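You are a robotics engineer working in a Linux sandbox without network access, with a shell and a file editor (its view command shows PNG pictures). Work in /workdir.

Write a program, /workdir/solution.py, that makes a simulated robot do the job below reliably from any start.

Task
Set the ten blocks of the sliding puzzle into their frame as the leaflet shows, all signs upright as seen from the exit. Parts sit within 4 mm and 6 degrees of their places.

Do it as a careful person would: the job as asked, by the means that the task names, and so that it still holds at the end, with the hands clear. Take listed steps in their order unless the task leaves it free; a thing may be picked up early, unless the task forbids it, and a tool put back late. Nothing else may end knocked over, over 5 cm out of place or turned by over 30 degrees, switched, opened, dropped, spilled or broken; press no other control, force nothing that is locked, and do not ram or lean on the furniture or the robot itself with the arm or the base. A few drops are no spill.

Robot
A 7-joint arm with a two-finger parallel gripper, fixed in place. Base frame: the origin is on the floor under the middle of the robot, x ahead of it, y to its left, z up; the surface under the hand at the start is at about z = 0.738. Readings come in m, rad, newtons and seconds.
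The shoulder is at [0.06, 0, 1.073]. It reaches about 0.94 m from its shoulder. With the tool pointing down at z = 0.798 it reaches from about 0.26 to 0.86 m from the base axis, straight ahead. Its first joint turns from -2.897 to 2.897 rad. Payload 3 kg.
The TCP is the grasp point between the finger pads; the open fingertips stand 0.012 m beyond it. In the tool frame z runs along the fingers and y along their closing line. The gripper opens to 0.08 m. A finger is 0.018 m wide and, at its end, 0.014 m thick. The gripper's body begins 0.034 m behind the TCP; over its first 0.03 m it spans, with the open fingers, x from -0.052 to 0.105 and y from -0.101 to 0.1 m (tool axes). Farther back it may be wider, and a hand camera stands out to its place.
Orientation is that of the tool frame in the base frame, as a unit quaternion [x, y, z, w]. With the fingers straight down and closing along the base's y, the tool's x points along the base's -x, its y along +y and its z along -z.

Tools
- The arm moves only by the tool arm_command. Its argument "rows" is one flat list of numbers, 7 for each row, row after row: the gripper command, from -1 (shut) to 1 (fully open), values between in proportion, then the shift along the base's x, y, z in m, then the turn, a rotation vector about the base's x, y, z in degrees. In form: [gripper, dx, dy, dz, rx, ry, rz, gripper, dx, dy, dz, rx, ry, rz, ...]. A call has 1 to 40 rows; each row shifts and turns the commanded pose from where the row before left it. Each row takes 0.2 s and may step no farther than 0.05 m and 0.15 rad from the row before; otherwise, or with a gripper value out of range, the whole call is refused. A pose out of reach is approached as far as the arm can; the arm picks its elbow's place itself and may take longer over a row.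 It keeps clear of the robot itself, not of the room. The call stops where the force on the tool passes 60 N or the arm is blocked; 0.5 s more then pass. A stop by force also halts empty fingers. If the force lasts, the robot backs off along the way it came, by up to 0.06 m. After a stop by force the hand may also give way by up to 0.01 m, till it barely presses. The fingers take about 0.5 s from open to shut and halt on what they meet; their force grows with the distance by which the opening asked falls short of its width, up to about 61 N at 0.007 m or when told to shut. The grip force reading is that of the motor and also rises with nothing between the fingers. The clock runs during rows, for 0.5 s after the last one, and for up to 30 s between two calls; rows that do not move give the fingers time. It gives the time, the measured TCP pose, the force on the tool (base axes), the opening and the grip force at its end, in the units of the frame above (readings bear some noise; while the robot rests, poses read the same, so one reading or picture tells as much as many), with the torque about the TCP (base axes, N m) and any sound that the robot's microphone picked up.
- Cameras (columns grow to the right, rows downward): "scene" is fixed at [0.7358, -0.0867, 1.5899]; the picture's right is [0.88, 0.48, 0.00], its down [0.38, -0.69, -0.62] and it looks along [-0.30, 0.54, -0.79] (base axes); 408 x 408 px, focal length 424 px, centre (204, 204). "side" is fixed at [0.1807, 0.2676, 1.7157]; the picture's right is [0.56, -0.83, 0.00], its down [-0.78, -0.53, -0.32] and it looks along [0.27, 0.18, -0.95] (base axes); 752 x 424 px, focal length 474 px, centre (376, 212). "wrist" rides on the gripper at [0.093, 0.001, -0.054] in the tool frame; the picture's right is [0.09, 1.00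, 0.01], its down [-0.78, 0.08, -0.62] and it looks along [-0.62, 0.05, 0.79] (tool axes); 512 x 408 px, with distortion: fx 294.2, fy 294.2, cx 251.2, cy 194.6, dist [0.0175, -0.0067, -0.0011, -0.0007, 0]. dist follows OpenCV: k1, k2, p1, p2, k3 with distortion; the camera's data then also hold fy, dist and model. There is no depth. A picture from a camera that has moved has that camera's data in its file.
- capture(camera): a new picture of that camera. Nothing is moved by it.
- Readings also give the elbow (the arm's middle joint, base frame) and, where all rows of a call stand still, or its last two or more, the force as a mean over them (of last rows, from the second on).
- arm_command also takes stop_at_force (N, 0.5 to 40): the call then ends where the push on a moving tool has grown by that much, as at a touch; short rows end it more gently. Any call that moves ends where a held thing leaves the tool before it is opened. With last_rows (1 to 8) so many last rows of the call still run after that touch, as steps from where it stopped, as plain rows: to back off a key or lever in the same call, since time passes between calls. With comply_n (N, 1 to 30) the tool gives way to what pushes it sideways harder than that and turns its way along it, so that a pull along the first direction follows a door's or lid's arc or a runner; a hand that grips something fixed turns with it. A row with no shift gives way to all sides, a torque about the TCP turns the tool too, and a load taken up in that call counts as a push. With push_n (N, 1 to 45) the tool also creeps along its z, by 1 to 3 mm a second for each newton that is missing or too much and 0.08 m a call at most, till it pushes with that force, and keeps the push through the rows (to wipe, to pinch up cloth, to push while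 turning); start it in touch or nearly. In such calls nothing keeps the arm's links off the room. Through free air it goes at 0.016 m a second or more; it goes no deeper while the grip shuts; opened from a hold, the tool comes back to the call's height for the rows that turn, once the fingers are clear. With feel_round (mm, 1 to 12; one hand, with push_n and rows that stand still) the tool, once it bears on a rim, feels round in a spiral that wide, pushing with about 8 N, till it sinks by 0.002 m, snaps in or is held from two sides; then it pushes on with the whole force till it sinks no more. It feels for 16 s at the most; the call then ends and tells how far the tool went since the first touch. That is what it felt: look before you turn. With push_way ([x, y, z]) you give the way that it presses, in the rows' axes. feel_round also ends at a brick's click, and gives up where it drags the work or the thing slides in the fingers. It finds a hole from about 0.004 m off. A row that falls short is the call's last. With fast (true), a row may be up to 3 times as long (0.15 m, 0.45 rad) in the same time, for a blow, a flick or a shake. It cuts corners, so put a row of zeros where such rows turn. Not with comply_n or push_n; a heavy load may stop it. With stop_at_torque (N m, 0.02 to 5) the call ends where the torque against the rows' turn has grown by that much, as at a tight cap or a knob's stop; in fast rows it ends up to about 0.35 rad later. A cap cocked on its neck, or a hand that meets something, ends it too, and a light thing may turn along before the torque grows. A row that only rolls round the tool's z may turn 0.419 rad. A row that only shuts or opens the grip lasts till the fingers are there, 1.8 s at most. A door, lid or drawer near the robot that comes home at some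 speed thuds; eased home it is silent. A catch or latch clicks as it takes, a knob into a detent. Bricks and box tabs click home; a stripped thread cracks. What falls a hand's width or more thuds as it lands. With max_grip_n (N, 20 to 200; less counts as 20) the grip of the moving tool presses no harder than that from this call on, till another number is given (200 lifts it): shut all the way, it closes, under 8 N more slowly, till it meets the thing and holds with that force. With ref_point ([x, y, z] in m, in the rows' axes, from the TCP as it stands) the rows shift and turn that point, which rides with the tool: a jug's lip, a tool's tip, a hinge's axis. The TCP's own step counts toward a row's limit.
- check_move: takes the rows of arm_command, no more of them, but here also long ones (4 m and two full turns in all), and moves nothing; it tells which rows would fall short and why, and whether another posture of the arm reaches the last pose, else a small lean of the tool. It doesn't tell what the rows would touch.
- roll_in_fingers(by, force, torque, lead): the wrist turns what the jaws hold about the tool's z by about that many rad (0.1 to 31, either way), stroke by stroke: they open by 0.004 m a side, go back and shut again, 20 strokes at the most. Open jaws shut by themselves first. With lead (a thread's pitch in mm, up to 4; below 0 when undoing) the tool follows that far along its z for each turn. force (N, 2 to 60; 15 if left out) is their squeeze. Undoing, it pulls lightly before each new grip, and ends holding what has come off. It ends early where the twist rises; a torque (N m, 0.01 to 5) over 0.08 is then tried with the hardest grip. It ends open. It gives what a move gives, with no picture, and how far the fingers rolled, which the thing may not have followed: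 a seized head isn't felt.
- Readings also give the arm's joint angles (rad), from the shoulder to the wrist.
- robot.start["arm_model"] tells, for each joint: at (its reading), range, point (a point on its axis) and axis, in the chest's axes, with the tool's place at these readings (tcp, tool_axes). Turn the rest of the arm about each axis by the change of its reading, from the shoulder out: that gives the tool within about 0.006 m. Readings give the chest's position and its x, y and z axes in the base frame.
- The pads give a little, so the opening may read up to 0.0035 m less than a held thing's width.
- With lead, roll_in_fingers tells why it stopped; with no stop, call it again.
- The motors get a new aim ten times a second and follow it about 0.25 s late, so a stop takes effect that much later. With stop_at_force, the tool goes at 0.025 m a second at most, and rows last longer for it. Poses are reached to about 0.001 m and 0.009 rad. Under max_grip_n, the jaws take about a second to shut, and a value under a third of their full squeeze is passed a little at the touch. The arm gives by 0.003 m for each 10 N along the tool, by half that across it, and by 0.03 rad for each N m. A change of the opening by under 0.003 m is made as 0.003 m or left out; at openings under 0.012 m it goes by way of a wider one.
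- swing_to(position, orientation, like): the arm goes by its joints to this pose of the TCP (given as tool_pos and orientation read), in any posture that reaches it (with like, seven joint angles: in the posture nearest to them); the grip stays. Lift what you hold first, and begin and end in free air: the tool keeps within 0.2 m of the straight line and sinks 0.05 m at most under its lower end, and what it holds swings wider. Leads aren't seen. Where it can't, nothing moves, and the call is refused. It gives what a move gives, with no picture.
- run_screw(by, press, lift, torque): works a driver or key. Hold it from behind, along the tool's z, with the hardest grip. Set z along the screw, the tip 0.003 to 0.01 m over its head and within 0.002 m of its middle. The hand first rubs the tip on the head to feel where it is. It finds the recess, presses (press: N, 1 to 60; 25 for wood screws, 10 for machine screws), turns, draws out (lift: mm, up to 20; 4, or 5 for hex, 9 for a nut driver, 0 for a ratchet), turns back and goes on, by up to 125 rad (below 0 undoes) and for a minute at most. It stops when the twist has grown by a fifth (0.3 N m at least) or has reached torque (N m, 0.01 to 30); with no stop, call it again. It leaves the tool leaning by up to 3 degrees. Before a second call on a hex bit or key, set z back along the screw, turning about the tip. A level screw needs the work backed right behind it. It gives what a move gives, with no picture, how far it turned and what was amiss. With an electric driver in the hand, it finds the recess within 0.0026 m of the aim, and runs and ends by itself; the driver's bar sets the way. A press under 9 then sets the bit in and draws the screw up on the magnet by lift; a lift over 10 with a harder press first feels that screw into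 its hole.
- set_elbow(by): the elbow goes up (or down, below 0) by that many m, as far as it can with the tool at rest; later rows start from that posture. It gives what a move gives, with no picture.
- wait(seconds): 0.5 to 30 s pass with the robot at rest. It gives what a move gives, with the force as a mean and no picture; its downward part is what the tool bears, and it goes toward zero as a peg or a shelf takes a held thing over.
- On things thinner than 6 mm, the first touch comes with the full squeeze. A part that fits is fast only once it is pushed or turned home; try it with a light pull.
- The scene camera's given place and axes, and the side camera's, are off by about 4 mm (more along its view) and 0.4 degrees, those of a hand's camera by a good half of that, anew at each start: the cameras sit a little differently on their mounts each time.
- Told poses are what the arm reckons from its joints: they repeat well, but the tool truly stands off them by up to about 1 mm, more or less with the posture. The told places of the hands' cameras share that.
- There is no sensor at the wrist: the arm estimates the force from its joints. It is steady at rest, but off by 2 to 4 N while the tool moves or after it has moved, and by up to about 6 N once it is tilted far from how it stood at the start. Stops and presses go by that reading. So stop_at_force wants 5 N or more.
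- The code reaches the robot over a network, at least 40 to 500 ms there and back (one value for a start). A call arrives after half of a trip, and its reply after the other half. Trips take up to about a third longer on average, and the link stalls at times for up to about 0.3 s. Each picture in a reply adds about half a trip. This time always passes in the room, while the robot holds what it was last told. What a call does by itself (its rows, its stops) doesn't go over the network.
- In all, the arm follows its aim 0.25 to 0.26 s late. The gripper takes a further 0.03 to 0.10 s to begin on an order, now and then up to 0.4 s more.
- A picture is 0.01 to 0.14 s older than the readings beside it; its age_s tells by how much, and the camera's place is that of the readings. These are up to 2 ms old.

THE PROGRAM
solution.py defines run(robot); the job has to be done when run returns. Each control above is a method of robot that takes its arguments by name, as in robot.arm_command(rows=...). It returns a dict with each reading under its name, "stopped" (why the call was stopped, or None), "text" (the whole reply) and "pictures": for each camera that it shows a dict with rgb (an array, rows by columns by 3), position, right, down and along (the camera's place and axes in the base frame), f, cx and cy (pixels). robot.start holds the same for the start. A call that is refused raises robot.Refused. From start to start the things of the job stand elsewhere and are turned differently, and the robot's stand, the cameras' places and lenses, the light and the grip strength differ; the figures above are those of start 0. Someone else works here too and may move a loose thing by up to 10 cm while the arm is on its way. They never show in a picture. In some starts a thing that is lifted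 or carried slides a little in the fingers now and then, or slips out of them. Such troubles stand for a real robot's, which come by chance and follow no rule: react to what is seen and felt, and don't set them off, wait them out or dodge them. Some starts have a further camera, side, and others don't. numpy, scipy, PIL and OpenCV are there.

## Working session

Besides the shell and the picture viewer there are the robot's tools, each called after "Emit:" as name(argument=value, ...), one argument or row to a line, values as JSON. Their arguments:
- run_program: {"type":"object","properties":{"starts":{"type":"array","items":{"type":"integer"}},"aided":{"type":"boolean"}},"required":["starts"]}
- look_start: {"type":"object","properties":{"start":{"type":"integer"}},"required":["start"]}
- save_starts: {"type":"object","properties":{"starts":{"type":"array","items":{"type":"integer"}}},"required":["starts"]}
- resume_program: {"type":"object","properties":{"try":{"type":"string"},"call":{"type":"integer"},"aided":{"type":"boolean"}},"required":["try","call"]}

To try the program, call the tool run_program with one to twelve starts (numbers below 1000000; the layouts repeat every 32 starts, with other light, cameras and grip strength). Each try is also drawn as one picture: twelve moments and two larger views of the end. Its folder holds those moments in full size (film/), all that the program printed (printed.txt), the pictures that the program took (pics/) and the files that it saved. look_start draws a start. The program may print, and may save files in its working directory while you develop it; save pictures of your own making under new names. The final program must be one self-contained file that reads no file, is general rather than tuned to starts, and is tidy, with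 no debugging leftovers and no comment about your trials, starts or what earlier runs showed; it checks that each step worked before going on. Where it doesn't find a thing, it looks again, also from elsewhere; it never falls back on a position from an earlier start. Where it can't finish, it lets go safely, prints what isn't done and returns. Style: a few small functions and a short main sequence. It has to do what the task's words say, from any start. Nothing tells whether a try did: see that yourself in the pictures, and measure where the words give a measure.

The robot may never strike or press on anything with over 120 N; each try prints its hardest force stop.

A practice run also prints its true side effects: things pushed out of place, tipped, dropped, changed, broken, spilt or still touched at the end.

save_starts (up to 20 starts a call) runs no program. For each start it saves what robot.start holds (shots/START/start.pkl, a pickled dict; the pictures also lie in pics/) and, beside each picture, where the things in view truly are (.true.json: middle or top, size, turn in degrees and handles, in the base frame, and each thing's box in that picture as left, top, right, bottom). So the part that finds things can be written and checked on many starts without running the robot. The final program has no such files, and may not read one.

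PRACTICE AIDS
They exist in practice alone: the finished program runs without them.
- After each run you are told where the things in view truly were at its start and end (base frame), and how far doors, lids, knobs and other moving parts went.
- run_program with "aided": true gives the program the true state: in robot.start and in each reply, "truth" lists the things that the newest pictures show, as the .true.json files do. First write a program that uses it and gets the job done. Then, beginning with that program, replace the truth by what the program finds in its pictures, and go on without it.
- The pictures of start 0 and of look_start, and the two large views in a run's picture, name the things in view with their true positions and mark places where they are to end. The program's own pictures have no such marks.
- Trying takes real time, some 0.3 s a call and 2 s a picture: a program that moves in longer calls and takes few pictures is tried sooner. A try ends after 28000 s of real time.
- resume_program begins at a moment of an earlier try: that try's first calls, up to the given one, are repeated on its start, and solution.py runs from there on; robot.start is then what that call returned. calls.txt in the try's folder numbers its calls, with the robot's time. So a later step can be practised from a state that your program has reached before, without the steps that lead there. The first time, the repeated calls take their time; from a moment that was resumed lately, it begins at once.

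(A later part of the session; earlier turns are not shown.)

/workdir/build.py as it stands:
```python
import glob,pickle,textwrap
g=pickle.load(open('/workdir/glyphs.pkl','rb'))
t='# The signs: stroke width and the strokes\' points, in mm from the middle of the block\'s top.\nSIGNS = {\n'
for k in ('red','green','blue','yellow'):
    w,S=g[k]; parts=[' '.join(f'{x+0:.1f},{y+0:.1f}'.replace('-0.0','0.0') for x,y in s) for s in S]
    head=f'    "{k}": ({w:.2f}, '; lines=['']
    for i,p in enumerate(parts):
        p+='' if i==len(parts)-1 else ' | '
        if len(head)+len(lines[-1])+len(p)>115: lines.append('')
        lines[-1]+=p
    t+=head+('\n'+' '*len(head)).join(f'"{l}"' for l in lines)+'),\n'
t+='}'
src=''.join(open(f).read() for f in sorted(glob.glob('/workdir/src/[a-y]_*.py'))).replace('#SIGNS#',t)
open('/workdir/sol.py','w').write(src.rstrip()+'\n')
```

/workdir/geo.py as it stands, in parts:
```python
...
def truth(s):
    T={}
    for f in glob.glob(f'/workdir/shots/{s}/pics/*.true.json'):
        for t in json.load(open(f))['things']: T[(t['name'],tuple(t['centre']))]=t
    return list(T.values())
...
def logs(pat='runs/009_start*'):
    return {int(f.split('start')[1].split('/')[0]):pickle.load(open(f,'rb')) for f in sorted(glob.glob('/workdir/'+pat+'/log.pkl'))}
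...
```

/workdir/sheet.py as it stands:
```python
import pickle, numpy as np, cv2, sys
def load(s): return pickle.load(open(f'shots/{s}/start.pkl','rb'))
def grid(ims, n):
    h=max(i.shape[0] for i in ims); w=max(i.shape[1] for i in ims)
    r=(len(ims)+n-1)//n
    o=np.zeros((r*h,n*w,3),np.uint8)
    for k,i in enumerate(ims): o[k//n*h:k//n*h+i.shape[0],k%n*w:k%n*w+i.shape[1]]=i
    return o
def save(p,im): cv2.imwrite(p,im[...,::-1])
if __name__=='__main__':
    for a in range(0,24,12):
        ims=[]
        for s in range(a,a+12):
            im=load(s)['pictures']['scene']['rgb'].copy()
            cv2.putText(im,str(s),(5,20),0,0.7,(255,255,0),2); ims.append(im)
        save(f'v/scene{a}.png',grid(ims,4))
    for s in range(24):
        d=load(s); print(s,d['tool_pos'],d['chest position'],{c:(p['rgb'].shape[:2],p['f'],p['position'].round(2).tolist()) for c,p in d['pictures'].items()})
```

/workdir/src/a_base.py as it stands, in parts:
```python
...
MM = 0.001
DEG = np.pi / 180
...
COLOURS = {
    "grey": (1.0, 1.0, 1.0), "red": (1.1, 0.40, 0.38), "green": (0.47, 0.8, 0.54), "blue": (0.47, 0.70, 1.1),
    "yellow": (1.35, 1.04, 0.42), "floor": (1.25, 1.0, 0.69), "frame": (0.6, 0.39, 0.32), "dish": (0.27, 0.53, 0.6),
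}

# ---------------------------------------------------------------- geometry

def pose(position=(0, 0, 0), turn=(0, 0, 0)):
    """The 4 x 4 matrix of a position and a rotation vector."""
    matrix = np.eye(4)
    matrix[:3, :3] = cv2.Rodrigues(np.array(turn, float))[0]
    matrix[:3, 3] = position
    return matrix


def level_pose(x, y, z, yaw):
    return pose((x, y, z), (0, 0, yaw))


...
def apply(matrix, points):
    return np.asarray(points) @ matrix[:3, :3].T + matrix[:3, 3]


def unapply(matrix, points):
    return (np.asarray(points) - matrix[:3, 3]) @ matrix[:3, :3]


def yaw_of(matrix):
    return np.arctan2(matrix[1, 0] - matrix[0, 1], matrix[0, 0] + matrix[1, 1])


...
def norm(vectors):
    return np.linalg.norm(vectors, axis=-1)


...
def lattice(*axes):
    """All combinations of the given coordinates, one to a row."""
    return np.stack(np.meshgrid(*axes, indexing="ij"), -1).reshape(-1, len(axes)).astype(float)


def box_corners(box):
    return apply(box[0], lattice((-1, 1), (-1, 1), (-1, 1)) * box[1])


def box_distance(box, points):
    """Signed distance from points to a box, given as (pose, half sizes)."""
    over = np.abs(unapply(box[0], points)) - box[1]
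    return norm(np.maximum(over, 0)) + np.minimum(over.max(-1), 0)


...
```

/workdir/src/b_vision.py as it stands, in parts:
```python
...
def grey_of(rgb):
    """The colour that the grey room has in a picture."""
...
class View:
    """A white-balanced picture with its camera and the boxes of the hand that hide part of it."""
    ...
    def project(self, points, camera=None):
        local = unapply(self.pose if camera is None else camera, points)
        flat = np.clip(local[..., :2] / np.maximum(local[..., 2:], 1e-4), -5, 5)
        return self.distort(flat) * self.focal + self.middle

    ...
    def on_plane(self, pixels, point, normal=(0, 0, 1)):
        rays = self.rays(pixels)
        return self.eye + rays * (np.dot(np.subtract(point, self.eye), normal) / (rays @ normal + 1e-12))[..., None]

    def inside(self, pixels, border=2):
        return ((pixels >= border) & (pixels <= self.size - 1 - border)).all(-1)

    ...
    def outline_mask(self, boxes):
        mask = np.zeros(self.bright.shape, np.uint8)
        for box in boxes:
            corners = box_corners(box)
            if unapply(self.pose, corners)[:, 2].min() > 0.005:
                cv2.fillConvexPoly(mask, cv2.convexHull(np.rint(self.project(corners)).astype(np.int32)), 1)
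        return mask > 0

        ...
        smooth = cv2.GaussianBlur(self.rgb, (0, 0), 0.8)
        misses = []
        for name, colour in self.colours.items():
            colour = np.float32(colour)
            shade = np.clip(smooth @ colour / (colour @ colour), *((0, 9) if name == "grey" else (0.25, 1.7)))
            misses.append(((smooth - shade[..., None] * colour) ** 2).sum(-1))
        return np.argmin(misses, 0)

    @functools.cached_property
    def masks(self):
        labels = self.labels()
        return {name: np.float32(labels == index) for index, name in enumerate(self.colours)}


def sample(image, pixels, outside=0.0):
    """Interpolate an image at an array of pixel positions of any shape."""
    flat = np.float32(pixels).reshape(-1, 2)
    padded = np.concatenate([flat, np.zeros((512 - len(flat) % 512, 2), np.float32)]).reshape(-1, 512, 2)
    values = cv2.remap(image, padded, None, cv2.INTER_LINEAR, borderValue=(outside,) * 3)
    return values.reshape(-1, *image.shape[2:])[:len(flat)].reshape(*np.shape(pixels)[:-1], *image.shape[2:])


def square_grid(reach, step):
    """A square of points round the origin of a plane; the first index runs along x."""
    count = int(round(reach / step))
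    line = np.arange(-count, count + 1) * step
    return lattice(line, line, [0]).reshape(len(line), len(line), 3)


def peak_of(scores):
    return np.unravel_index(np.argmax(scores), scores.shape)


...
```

View /workdir/v/scene0.png

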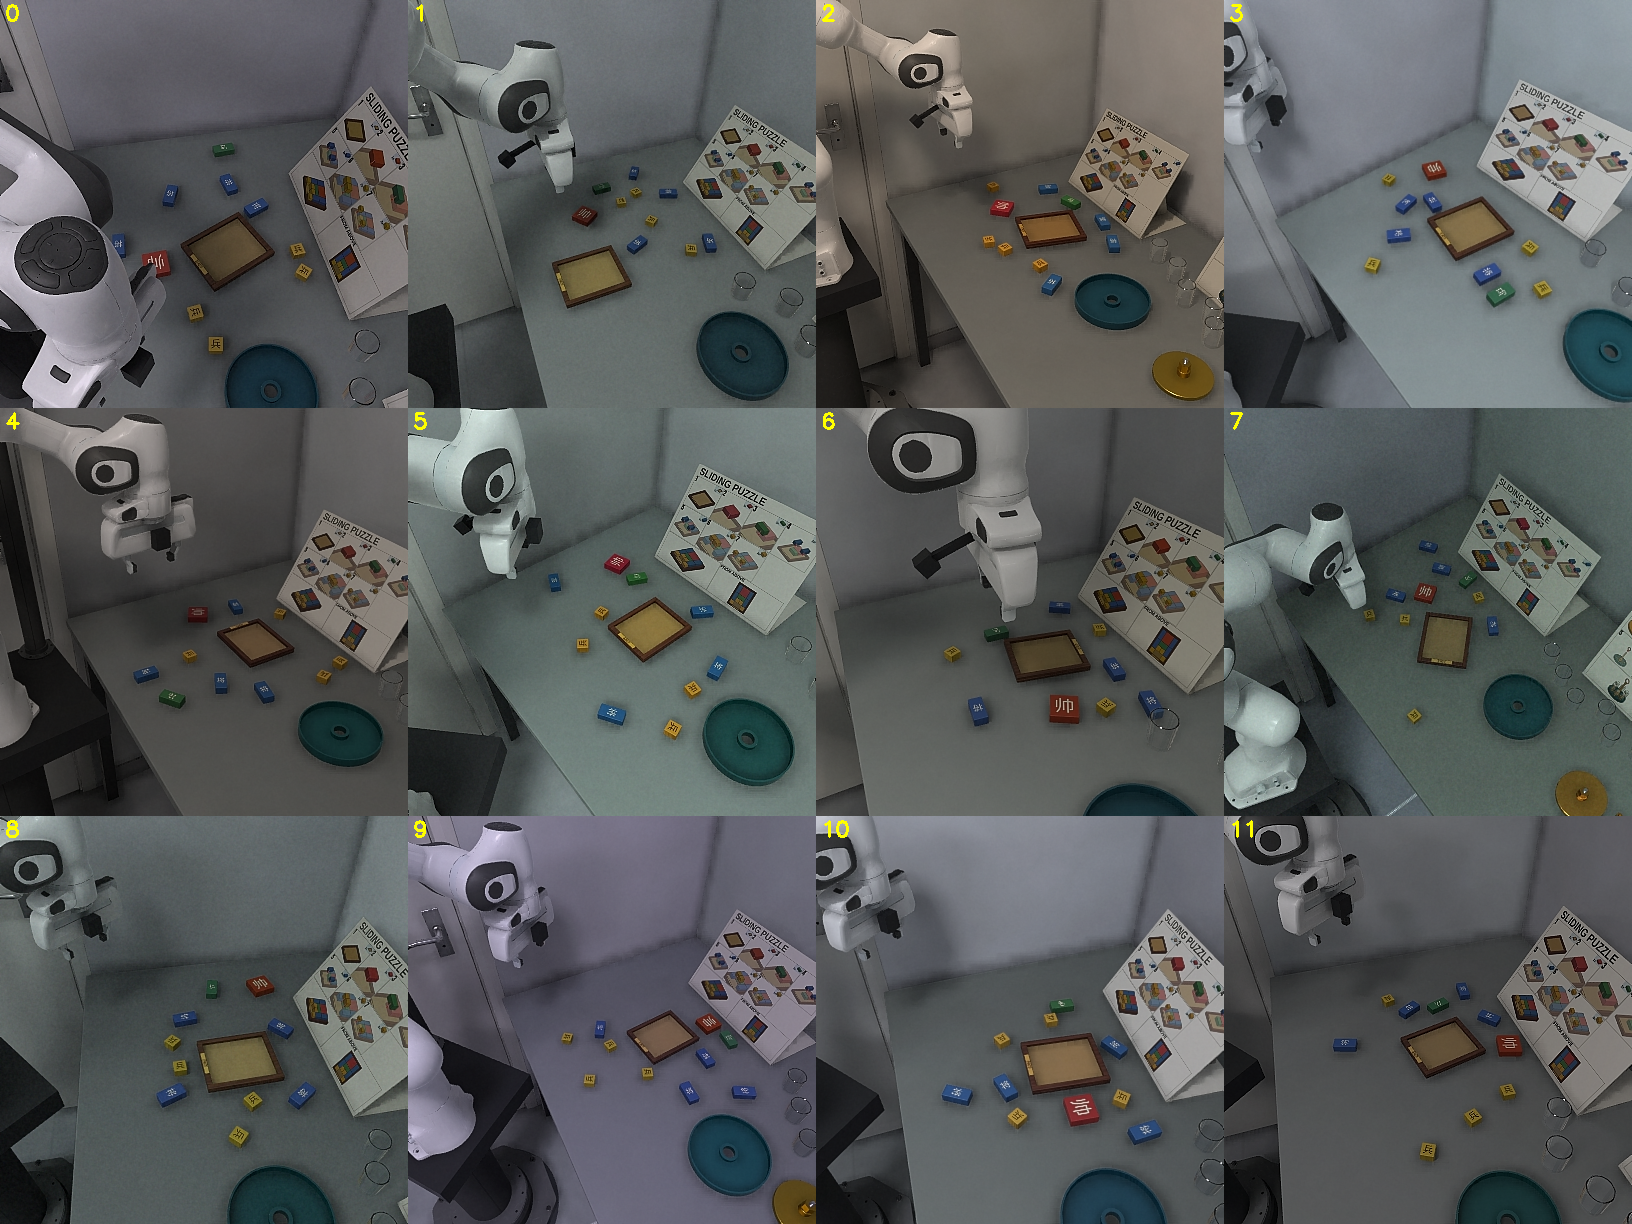

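View /workdir/v/scene12.png

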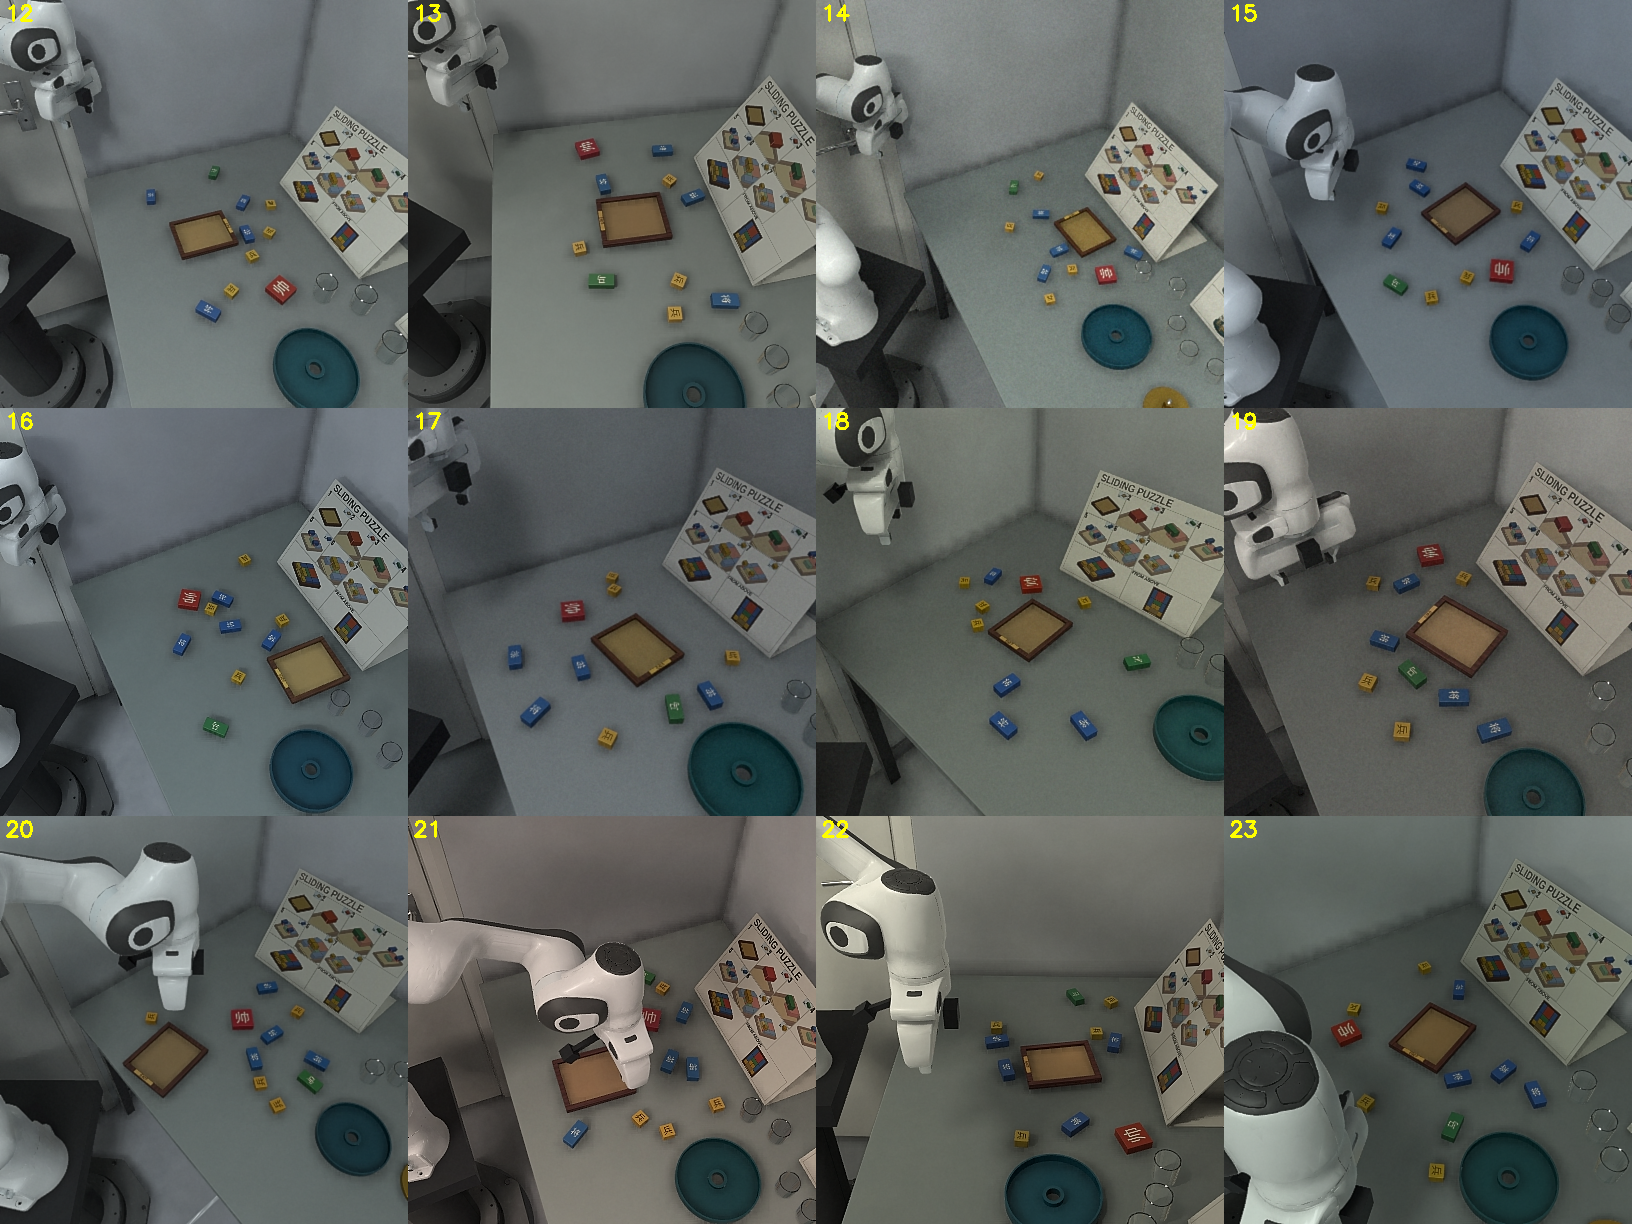

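```bash
cd /workdir && ls v; python3 -c "
from sheet import *
from geo import *
ims=[]
for s in range(24):
    im=load(s)['pictures']['wrist']['rgb'].copy(); im=cv2.resize(im,(330,264)); cv2.putText(im,str(s),(5,20),0,0.7,(255,255,0),2); ims.append(im)
save('v/wrist_all.png',grid(ims,6))
for t in truth(16): print({k:v for k,v in t.items() if k!='box'})
"
```

```text
a.png
leaf.png
mean_blue.npy
mean_green.npy
mean_red.npy
mean_yellow.npy
scene0.png
scene12.png
side0.png
wrist0.png
{'name': 'puzzle frame', 'centre': [0.693, 0.498, 0.753], 'size': [0.14, 0.168, 0.018], 'yaw': -42.0, 'tilt': 0, 'foot_top_z': [0.744, 0.762]}
{'name': 'big red block', 'centre': [0.319, 0.575, 0.754], 'size': [0.057, 0.057, 0.02], 'yaw': -76.0, 'tilt': 0, 'foot_top_z': [0.744, 0.764]}
{'name': 'wide green block', 'centre': [0.538, 0.253, 0.754], 'size': [0.057, 0.028, 0.02], 'yaw': -179.0, 'tilt': 0, 'foot_top_z': [0.744, 0.764]}
{'name': 'long blue block', 'centre': [0.577, 0.542, 0.754], 'size': [0.028, 0.057, 0.02], 'yaw': 168.0, 'tilt': 0, 'foot_top_z': [0.744, 0.764]}
{'name': 'long blue block', 'centre': [0.403, 0.615, 0.754], 'size': [0.028, 0.057, 0.02], 'yaw': 87.0, 'tilt': 0, 'foot_top_z': [0.744, 0.764]}
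{'name': 'long blue block', 'centre': [0.363, 0.431, 0.754], 'size': [0.028, 0.057, 0.02], 'yaw': -1.0, 'tilt': 0, 'foot_top_z': [0.744, 0.764]}
{'name': 'long blue block', 'centre': [0.459, 0.537, 0.754], 'size': [0.028, 0.057, 0.02], 'yaw': 124.0, 'tilt': 0, 'foot_top_z': [0.744, 0.764]}
{'name': 'small yellow block', 'centre': [0.388, 0.569, 0.754], 'size': [0.028, 0.028, 0.02], 'yaw': -90.0, 'tilt': 0, 'foot_top_z': [0.744, 0.764]}
{'name': 'small yellow block', 'centre': [0.407, 0.776, 0.754], 'size': [0.028, 0.028, 0.02], 'yaw': -125.0, 'tilt': 0, 'foot_top_z': [0.744, 0.764]}
{'name': 'small yellow block', 'centre': [0.538, 0.401, 0.754], 'size': [0.028, 0.028, 0.02], 'yaw': -6.0, 'tilt': 0, 'foot_top_z': [0.744, 0.764]}
{'name': 'small yellow block', 'centre': [0.582, 0.613, 0.754], 'size': [0.028, 0.028, 0.02], 'yaw': 143.0, 'tilt': 0, 'foot_top_z': [0.744, 0.764]}
{'name': 'room door', 'centre': [-0.344, 0.179, 1.003], 'handles': [[-0.112, 0.341, 0.982]], 'moves': 'turns', 'axis': [0.0, 0.0, -1.0], 'pivot': [-0.571, -0.142, 1.004], 'now': 0.0, 'shut_open': [0.0, 100.0]}
```

```bash
cd /workdir && python3 -c "
from sheet import *
from geo import *
ims=[]
for s,(log,mv,st) in logs().items():
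  if s in (0,3,6,13,19):
    for i in (0,1,2,3,-1):
        im=log[i][1]['rgb'].copy(); print(s,im.shape,log[i][1]['f']) if i==0 else 0; im=cv2.resize(im,(390,300)); cv2.putText(im,str(s),(5,20),0,0.7,(255,255,0),2); ims.append(im)
save('v/a.png',grid(ims,5))
"
```

```text
0 (408, 512, 3) 294.2
13 (408, 512, 3) 309.0
19 (408, 512, 3) 337.2
3 (408, 512, 3) 275.3
6 (408, 512, 3) 282.6
```

View /workdir/v/a.png

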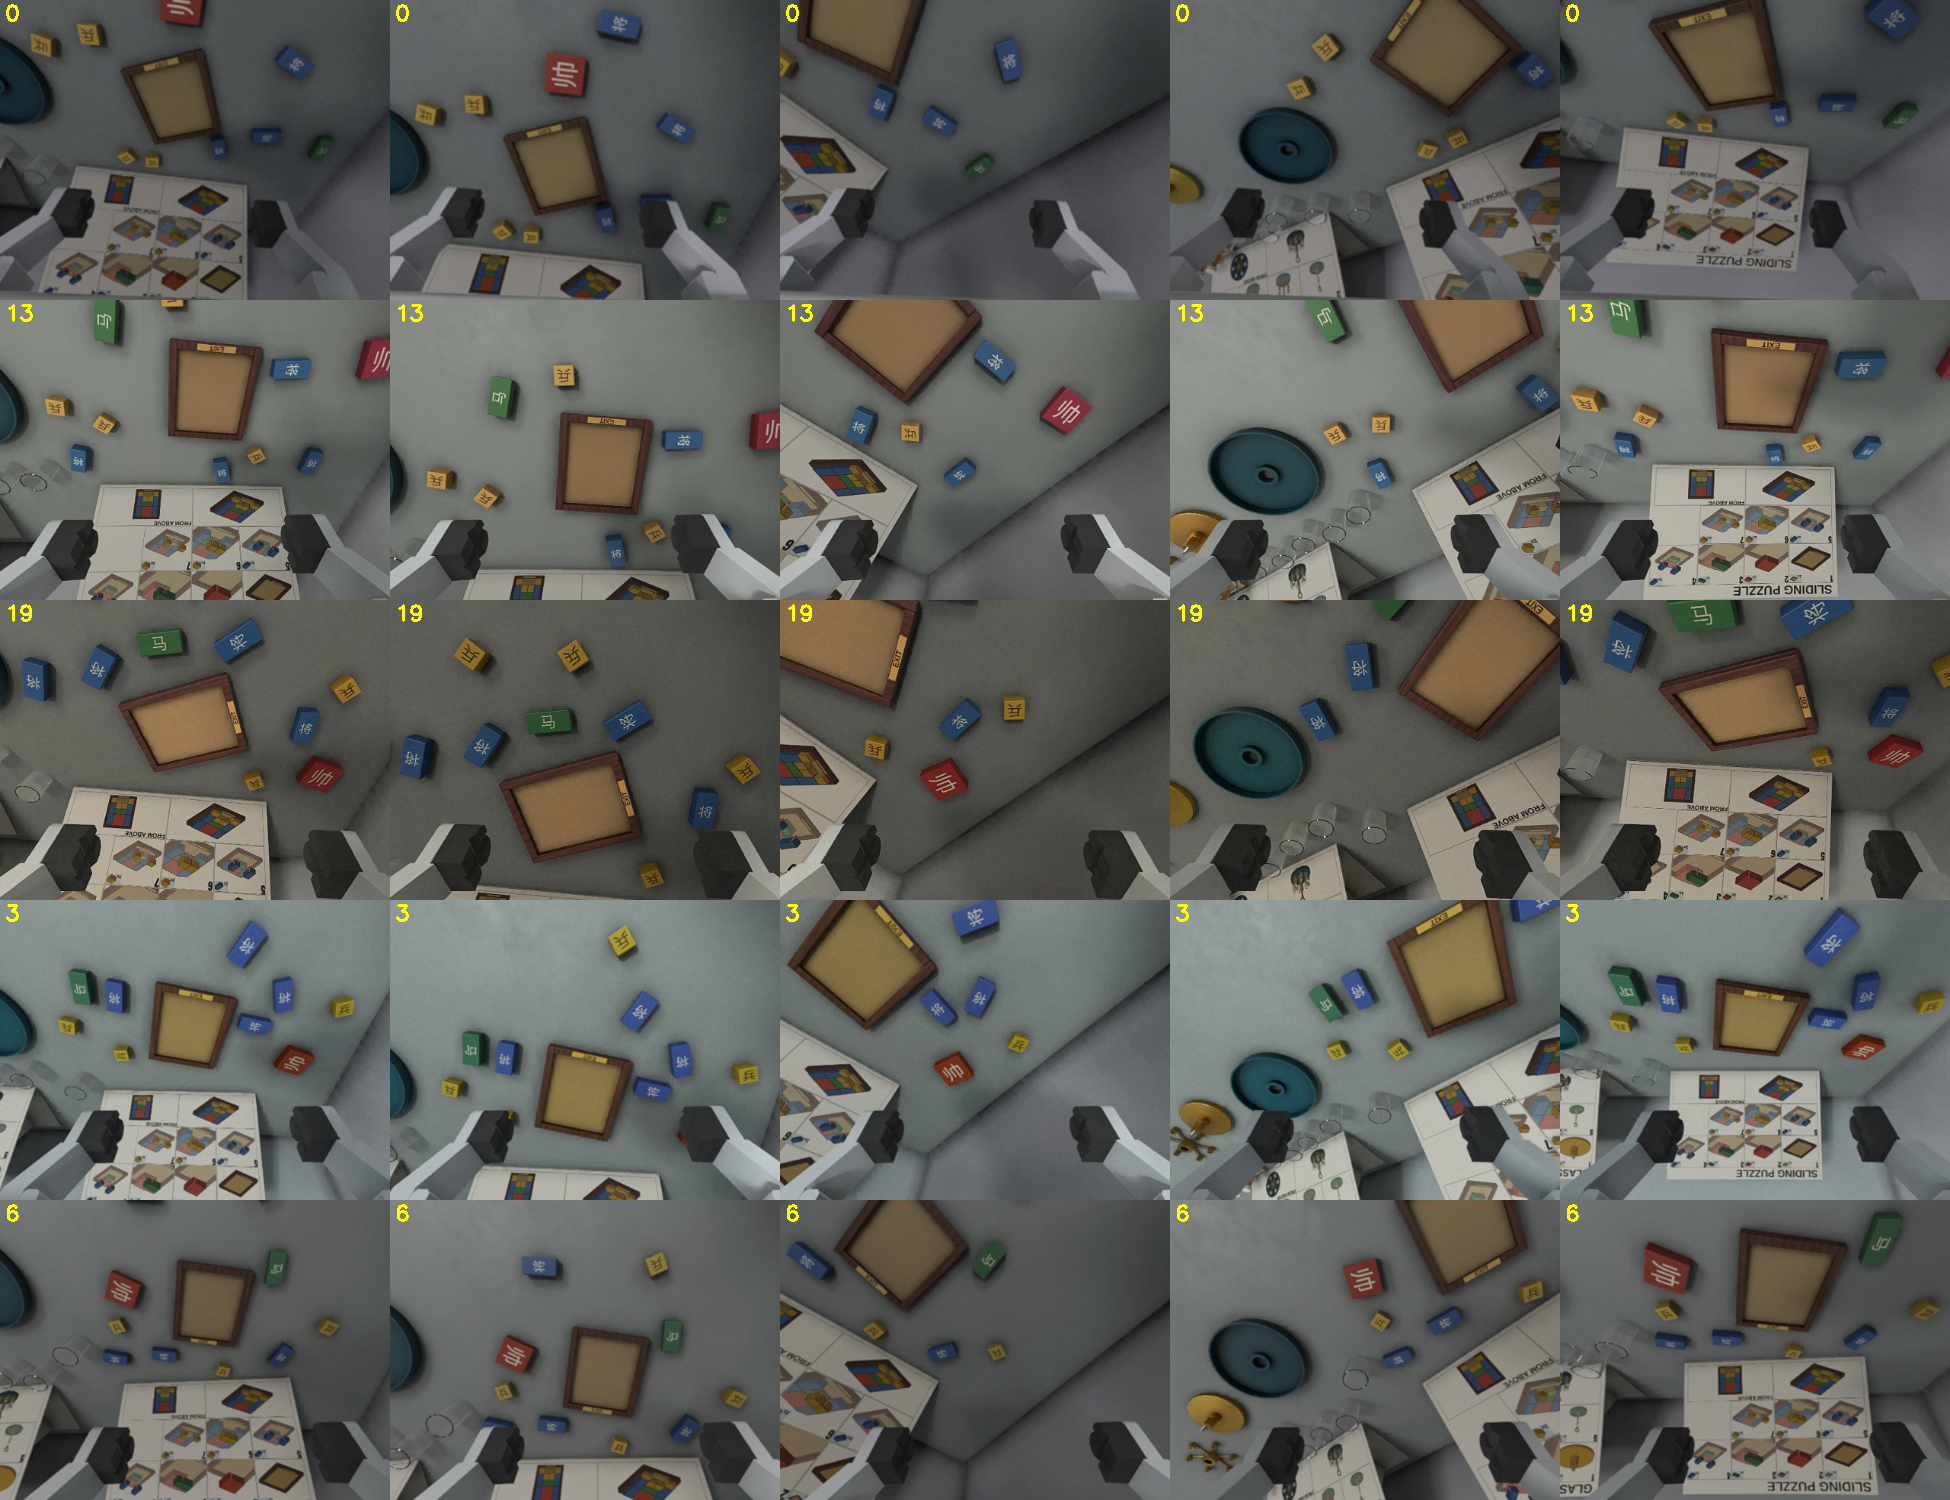

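View /workdir/v/leaf.png

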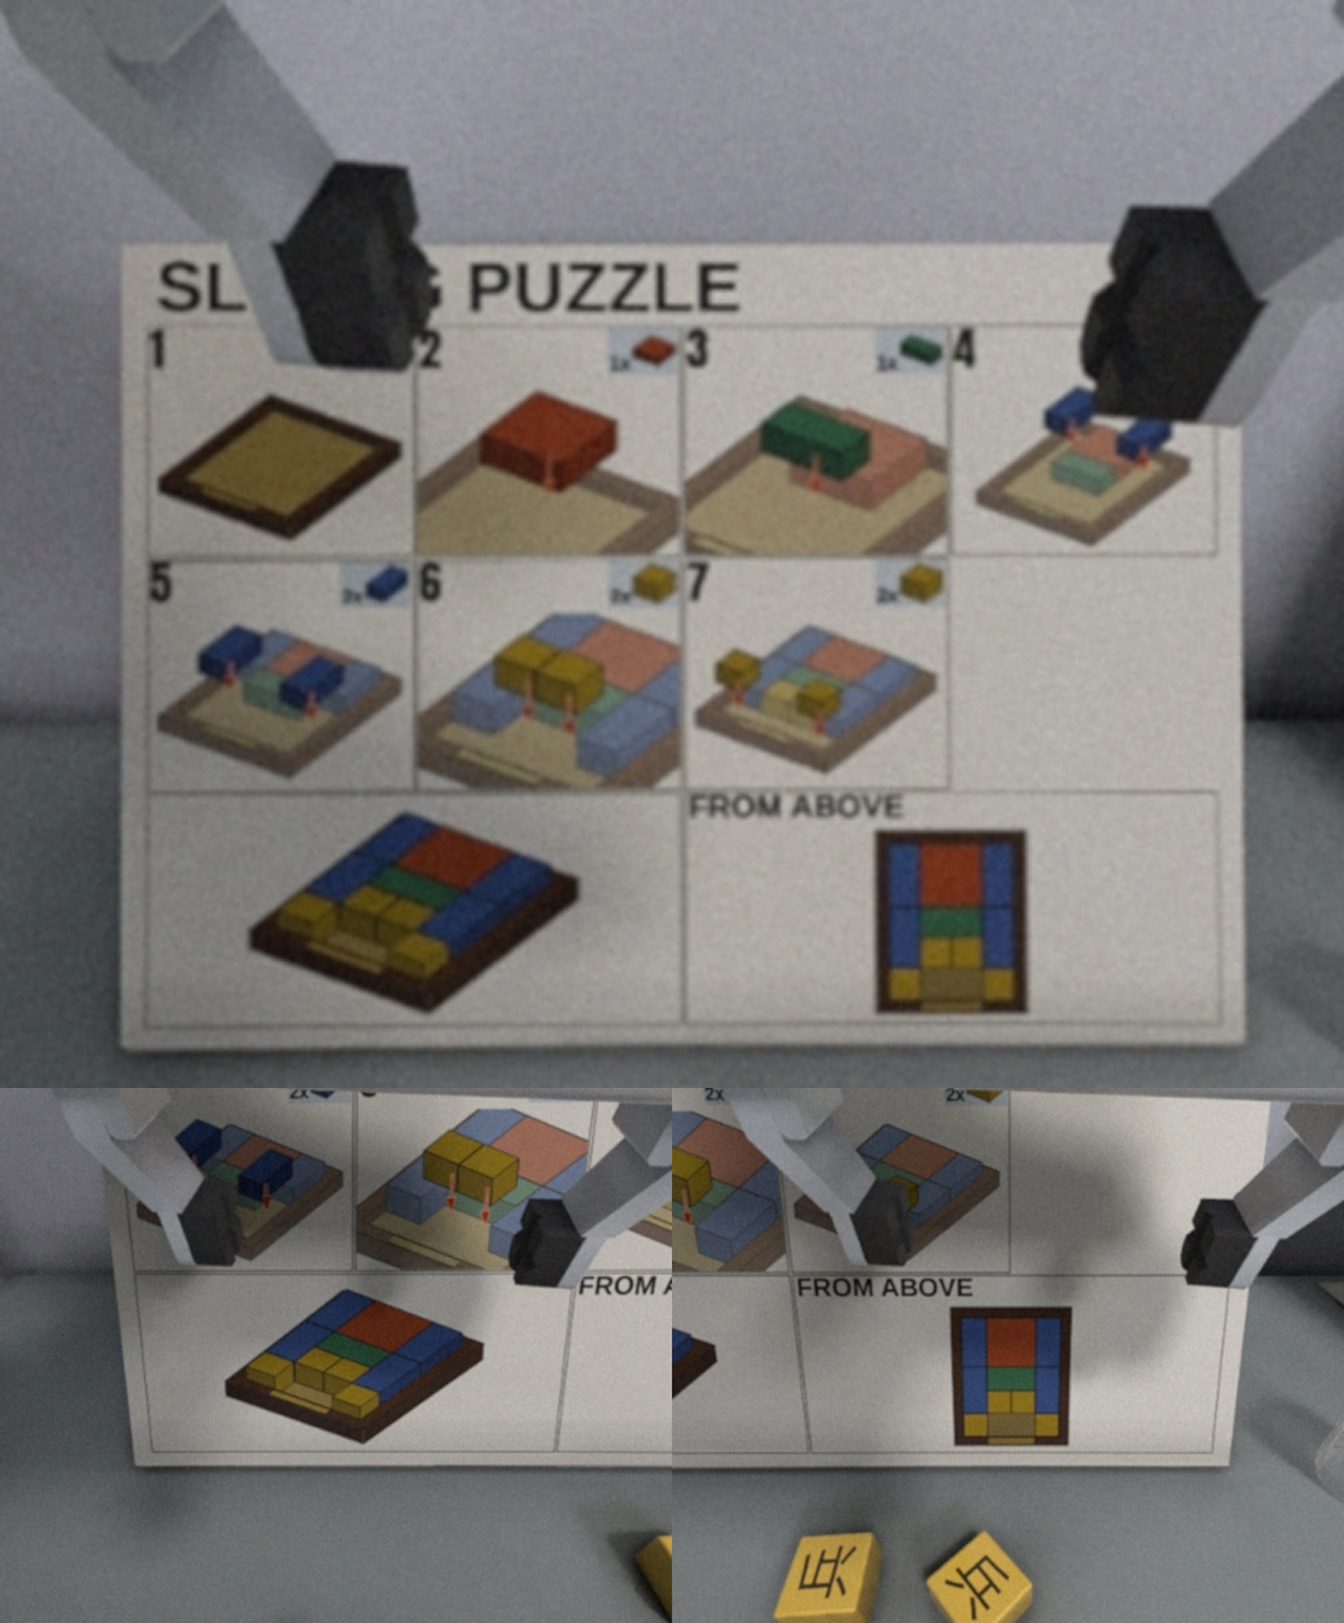

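```bash
cd /workdir && cat > src/c_room.py <<'EOF'


# ---------------------------------------------------------------- what else stands in the room

def leaflet_pose(x, y, yaw, lean, table):
    """The leaflet's axes: from the middle of its foot, x to the right, y up the sheet, z out of it."""
    return level_pose(x, y, table, yaw) @ pose(turn=(np.pi / 2 - lean, 0, 0))


@functools.cache
def leaflet_pattern(step):
    """Points on and round the leaflet, so many millimetres apart, and their brightness."""
    points = lattice(np.arange(-240, 241), np.arange(-20, 321), [0]).reshape(481, 341, 3)
    on_sheet = (np.abs(points[..., :2] * MM - (0, LEAFLET[1] / 2)) < LEAFLET / 2).all(-1)
    shades = np.where(on_sheet, 1.0, 0.62)
    for x, y, half_width, half_height, shade in LEAFLET_PICTURES:
        shades[norm((points[..., :2] - (x, y)) / (half_width, half_height)) < 1] = shade
    return points[::step, ::step].reshape(-1, 3) * MM, cv2.blur(shades, (step, step))[::step, ::step].ravel()


def leaflet_match(views, points, shades):
    """Correlation of the leaflet's pattern with the views; `points` may hold many placings of the pattern."""
    total, weight = 0.0, 0.2
    for view in views:
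        pixels = view.project(points)
        used = view.inside(pixels) & (sample(view.own, pixels) == 0)
        count = used.sum(-1, keepdims=True) + 1e-9
        seen, expected = [(values - (values * used).sum(-1, keepdims=True) / count) * used
                          for values in (sample(view.soft, pixels), shades)]
        share = np.maximum(used.mean(-1) - 0.2, 0) / 0.8
        total = total + share * (seen * expected).sum(-1) / (norm(seen) * norm(expected) + 1e-9)
        weight = weight + share
    return total / weight


def find_leaflet(views, middle, table):
    """The leaning leaflet as a box, and how well it matches."""
    places = lattice(np.arange(-0.7, 0.7, 0.025) + middle[0], np.arange(-0.7, 0.7, 0.025) + middle[1],
                     np.arange(-60, 61, 12) * DEG)
    places = places[(norm(places[:, :2] - middle[:2]) < 0.7) & (norm(places[:, :2]) > 0.5)]
    places[:, 2] += np.arctan2(places[:, 1], places[:, 0]) - np.pi / 2
    points, shades = leaflet_pattern(24)
    scores = np.concatenate([
        leaflet_match(views, np.array([apply(leaflet_pose(*at, LEAFLET_LEAN, table), points) for at in some]), shades)
        for some in np.array_split(places, 30)])
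    points, shades = leaflet_pattern(8)

    def mismatch(numbers):
        unusual = 0.1 * (numbers[3] - LEAFLET_LEAN) ** 2 + 0.5 * (numbers[4] - 1) ** 2
        return unusual - leaflet_match(views, apply(leaflet_pose(*numbers[:4], table), points * numbers[4]), shades)

    steps = np.r_[np.zeros((1, 5)), np.diag([0.015, 0.015, 0.08, 0.05, 0.03])]
    guesses = [np.r_[places[index], LEAFLET_LEAN, 1] for index in np.argsort(-scores)[:3]]
    best = min((minimize(mismatch, guess, method="Nelder-Mead", options={"initial_simplex": guess + steps})
                for guess in guesses), key=lambda result: result.fun)
    half = np.r_[LEAFLET / 2 * best.x[4], 0.04]
    return (leaflet_pose(*best.x[:4], table) @ pose((0, half[1], -half[2])), half), -best.fun


def find_wall(views, leaflet, side, table):
    """The wall to one side of the leaflet as a box, from the dark crease along its foot, and a score up to 1."""
    foot = apply(leaflet[0], (0, -leaflet[1][1], leaflet[1][2]))
    origin = level_pose(*foot[:2], table, yaw_of(leaflet[0]))
    lines = [origin @ level_pose(side * distance, -0.2, 0, turn)
             for distance, turn in lattice(np.arange(0.15, 0.8, 0.005), np.arange(-30, 31, 1.5) * DEG)]
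    pattern = lattice((-0.025, 0, 0.025), np.linspace(-0.25, 0.25, 30), [0])
    points = np.array([apply(line, pattern) for line in lines]).reshape(len(lines), 3, -1, 3)
    total, weight = 0.0, 10.0
    for view in views:
        pixels = view.project(points)
        covered = np.maximum(view.own, view.outline_mask([leaflet]))
        used = (view.inside(pixels) & (sample(covered, pixels) == 0)).all(1)
        left, crease, right = sample(view.soft, pixels).transpose(1, 0, 2)
        total = total + (np.clip((np.minimum(left, right) / (crease + 1e-3) - 1) / 0.2, -0.3, 1) * used).sum(-1)
        weight = weight + used.sum(-1)
    best = np.argmax(total / weight)
    return (lines[best] @ pose((side * 0.5, 0, 0)), np.array([0.505, 2.0, 2.0])), (total / weight)[best]


def find_dish(views, middle, table):
    """The dish as a drum (x, y, radius, top), or None."""
    ground = square_grid(0.7, 4 * MM) + (*middle[:2], table + DISH_HEIGHT)
    total, weight = 0.0, 0.01
    for view in views:
        pixels = view.project(ground)
        used = view.inside(pixels) * (1 - sample(view.own, pixels))
        total = total + used * sample(view.masks["dish"] + view.masks["blue"] + view.masks["green"], pixels)
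        weight = weight + used
    depth = ndimage.distance_transform_edt(ndimage.binary_fill_holes(total / weight > 0.5)) * 4 * MM
    return (*ground[peak_of(depth)][:2], depth.max() + 5 * MM, table + DISH_HEIGHT) if depth.max() > 0.055 else None


def thin_dark_lines(view, ground, known):
    """Over a level grid: the strength and doubled direction of thin dark lines, and which points are seen."""
    pixels = view.project(ground)
    used = view.inside(pixels) & (sample(np.maximum(view.own, view.outline_mask(known)), pixels) == 0)
    image = np.log(sample(view.bright, np.clip(pixels, 0, view.size - 1)) + 0.1)
    xx, xy, yy = [ndimage.gaussian_filter(image, 1.1, order) for order in ((2, 0), (1, 1), (0, 2))]
    lines = (xx - yy + 2j * xy) * (xx + yy > 0) * used
    return lines / (np.abs(lines) + 0.01), used


def find_glasses(views, middle, table, known):
    """The glasses as drums (x, y, radius, top), from the dark rings of their rims."""
    step = 1.25 * MM
    kernel = square_grid(0.03, step) @ (1, 1j, 0)
    best, tops = 0.0, 0.0
    for top in table + np.arange(48, 65, 2) * MM:
        ground = square_grid(0.5, step) + (*middle[:2], top)
        lines, seen = [sum(layers) for layers in zip(*(thin_dark_lines(view, ground, known) for view in views))]
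        lines = lines / (seen + 0.5)
        for radius in np.arange(21, 26.5, 1.0) * MM:
            ring = np.exp(-((np.abs(kernel) - radius) / MM) ** 2)
            ring = ring / ring.sum() * np.exp(2j * np.angle(kernel))
            scores = sum(cv2.filter2D(np.float32(part(lines)), -1, part(ring)) for part in (np.real, np.imag))
            best, tops = np.maximum(best, scores), np.where(scores > best, top, tops)
    glasses = []
    while best.max() > GLASS_MATCH and len(glasses) < 10:
        at = peak_of(best)
        glasses.append((*ground[at][:2], GLASS_RADIUS, tops[at] + 2 * MM, best.max()))
        best[norm(ground - ground[at]) < 0.04] = 0
    return glasses
EOF
python3 - <<'EOF'
import re
p='/workdir/src/a_base.py'; s=open(p).read()
s=s.replace('''

# ---------------------------------------------------------------- geometry
''','''
# The leaflet's sheet, and its pictures as ellipses: middle and half sizes in mm, then brightness.
LEAFLET = np.array([0.41, 0.295])
LEAFLET_LEAN = 30 * DEG
LEAFLET_PICTURES = [
    (-85, 279, 108, 9, 0.65), (-146, 213, 37, 21, 0.35), (-49, 208, 45, 26, 0.5), (49, 208, 48, 27, 0.5),
    (147, 212, 33, 23, 0.55), (-146, 127, 38, 23, 0.5), (-46, 123, 47, 31, 0.55), (49, 127, 38, 22, 0.55),
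    (-97, 49, 50, 28, 0.25), (99, 46, 30, 37, 0.3),
]
DISH_HEIGHT = 22 * MM
GLASS_RADIUS = 26 * MM
GLASS_MATCH = 0.15


# ---------------------------------------------------------------- geometry
''')
open(p,'w').write(s)
p='/workdir/src/b_vision.py'; s=open(p).read()
s=s.replace('''    @functools.cached_property
    def masks(self):''','''    @functools.cached_property
    def soft(self):
        return cv2.GaussianBlur(self.bright, (0, 0), 1.5)

    @functools.cached_property
    def own(self):
        return np.float32(ndimage.binary_dilation(self.outline_mask(self.hand), iterations=6))

    @functools.cached_property
    def masks(self):''')
open(p,'w').write(s)
EOF
python3 build.py
cat > draw.py <<'EOF'
import numpy as np, cv2
from sol import *
def canvas(v,gain=110): return np.ascontiguousarray(np.clip(v.rgb*gain,0,255).astype(np.uint8))
def line(im,v,a,b,col,k=1):
    P=np.linspace(a,b,20); P=P[unapply(v.pose,P)[:,2]>0.02]
    if len(P)>1: cv2.polylines(im,[np.rint(((v.project(P)+.5)*k-.5)*8).astype(np.int32)],False,col,1,cv2.LINE_AA,3)
def box(im,v,b,col,k=1):
    C=box_corners(b)
    for i in range(8):
        for j in (1,2,4):
            if not i&j: line(im,v,C[i],C[i|j],col,k)
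def drum(im,v,d,col,k=1):
    a=np.linspace(0,2*np.pi,30); P=np.c_[d[0]+d[2]*np.cos(a),d[1]+d[2]*np.sin(a),a*0+d[3]]
    cv2.polylines(im,[np.rint(((v.project(P)+.5)*k-.5)*8).astype(np.int32)],False,col,1,cv2.LINE_AA,3)
def wall(im,v,w,side,col,k=1): line(im,v,apply(w[0],(-side*.5,-.3,0)),apply(w[0],(-side*.5,.3,0)),col,k)
EOF
cat > t_room.py <<'EOF'
import sys,time
from sheet import *
from geo import truth
from sol import *
import draw
np.set_printoptions(suppress=True,precision=3,linewidth=200)
ims=[];L=[];R={}
for s in [*range(24),*range(32,56),*range(3200,3215),3216]:
    st=load(s); T=truth(s); F=[t for t in T if 'frame' in t['name'] or 'block' in t['name']][0]; z=F['foot_top_z'][0]
    V=[View(p,grey_of(p['rgb']),dict(COLOURS)) for c,p in st['pictures'].items() if c=='scene']
    mid=V[0].on_plane(V[0].middle,(0,0,z)); t0=time.time()
    lf,sc=find_leaflet(V,mid,z); t1=time.time()
    w,ws=find_wall(V,lf,-1,z); w2,ws2=find_wall(V,lf,1,z); d=find_dish(V,mid,z)
    print(s,'leaf %.2f w %.3f lean %.0f'%(sc,lf[1][0]*2,np.degrees(np.arcsin(lf[0][2,2]))),'wall %.2f %.2f'%(ws,ws2),'d %.2f %.2f'%(box_distance(w,mid),box_distance(lf,mid)),d and round(d[2],3),'t %.1f'%(t1-t0))
    im=draw.canvas(V[0]); draw.box(im,V[0],lf,(255,0,0)); draw.wall(im,V[0],w,-1,(0,255,0))
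    if d: draw.drum(im,V[0],d,(255,255,0))
    if s<24: ims.append(cv2.resize(im,(300,300),interpolation=cv2.INTER_AREA))
    g=lattice(np.linspace(1,-1,120),np.linspace(-1,1,170),[1])[:,[1,0,2]].reshape(120,170,3)*lf[1]
    L.append(np.clip(sample(V[0].rgb,V[0].project(apply(lf[0],g)))*150,0,255).astype(np.uint8)); R[s]=(lf,w,d)
save('v/a.png',grid(ims,6)); save('v/b.png',grid(L,10)); pickle.dump(R,open('room.pkl','wb'))
EOF
python3 t_room.py | awk 'NR<=24 || NR%4==0'
```

```text
0 leaf 0.64 w 0.423 lean 29 wall 0.45 0.26 d 0.26 0.24 0.062 t 1.2
1 leaf 0.68 w 0.401 lean 30 wall 0.17 0.28 d 0.06 0.26 0.091 t 1.1
2 leaf 0.65 w 0.392 lean 30 wall 0.23 0.20 d 0.23 0.22 0.098 t 1.1
3 leaf 0.69 w 0.403 lean 30 wall 0.59 0.15 d 0.23 0.22 0.068 t 1.2
4 leaf 0.67 w 0.412 lean 29 wall 0.38 0.17 d 0.16 0.23 0.09 t 1.1
5 leaf 0.68 w 0.406 lean 29 wall 0.55 0.19 d 0.30 0.24 0.091 t 1.1
6 leaf 0.65 w 0.403 lean 30 wall 0.28 0.25 d 0.40 0.17 None t 1.2
7 leaf 0.69 w 0.428 lean 29 wall 0.35 0.12 d 0.33 0.23 0.098 t 1.2
8 leaf 0.65 w 0.399 lean 29 wall 0.21 0.16 d 0.25 0.27 None t 1.1
9 leaf 0.68 w 0.396 lean 29 wall 0.25 0.17 d 0.26 0.31 0.096 t 1.0
10 leaf 0.68 w 0.387 lean 29 wall 0.16 0.24 d 0.22 0.26 None t 1.2
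11 leaf 0.67 w 0.390 lean 30 wall 0.26 0.22 d 0.02 0.20 None t 1.1
12 leaf 0.69 w 0.403 lean 29 wall 0.28 0.16 d 0.26 0.27 0.081 t 1.2
13 leaf 0.68 w 0.402 lean 30 wall 0.54 0.22 d 0.33 0.26 0.061 t 1.0
14 leaf 0.71 w 0.414 lean 30 wall 0.43 0.13 d 0.22 0.26 0.096 t 1.1
15 leaf 0.69 w 0.412 lean 29 wall 0.47 0.15 d 0.32 0.25 0.089 t 1.2
16 leaf 0.68 w 0.421 lean 29 wall 0.67 0.28 d 0.26 0.28 0.097 t 1.2
17 leaf 0.69 w 0.407 lean 31 wall 0.59 0.28 d 0.28 0.22 0.085 t 1.3
18 leaf 0.68 w 0.394 lean 29 wall 0.28 0.25 d 0.31 0.20 0.066 t 1.2
19 leaf 0.65 w 0.412 lean 29 wall 0.45 0.16 d 0.29 0.20 0.063 t 1.2
20 leaf 0.67 w 0.420 lean 29 wall 0.26 0.16 d 0.31 0.30 0.087 t 1.1
21 leaf 0.65 w 0.404 lean 30 wall 0.21 0.17 d -0.03 0.26 0.098 t 1.3
22 leaf 0.64 w 0.413 lean 30 wall 0.38 0.20 d 0.21 0.30 0.076 t 1.1
23 leaf 0.61 w 0.403 lean 29 wall 0.19 0.19 d 0.33 0.18 0.085 t 1.2
35 leaf 0.66 w 0.405 lean 29 wall 0.44 0.16 d 0.36 0.25 0.092 t 1.3
39 leaf 0.60 w 0.423 lean 30 wall 0.73 0.15 d 0.33 0.28 None t 1.1
43 leaf 0.67 w 0.403 lean 29 wall 0.33 0.22 d 0.32 0.21 0.066 t 1.2
47 leaf 0.63 w 0.413 lean 29 wall 0.68 0.20 d 0.41 0.36 0.084 t 1.0
51 leaf 0.67 w 0.409 lean 30 wall 0.57 0.16 d 0.24 0.16 0.089 t 1.0
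55 leaf 0.65 w 0.405 lean 29 wall 0.34 0.17 d 0.38 0.16 0.087 t 1.3
3203 leaf 0.67 w 0.404 lean 29 wall 0.36 0.23 d 0.23 0.23 None t 1.1
3207 leaf 0.68 w 0.423 lean 31 wall 0.27 0.15 d 0.50 0.17 0.098 t 1.2
3211 leaf 0.69 w 0.397 lean 30 wall 0.34 0.21 d 0.26 0.16 0.087 t 1.2
3216 leaf 0.68 w 0.420 lean 29 wall 0.54 0.30 d 0.26 0.23 0.082 t 1.2
```

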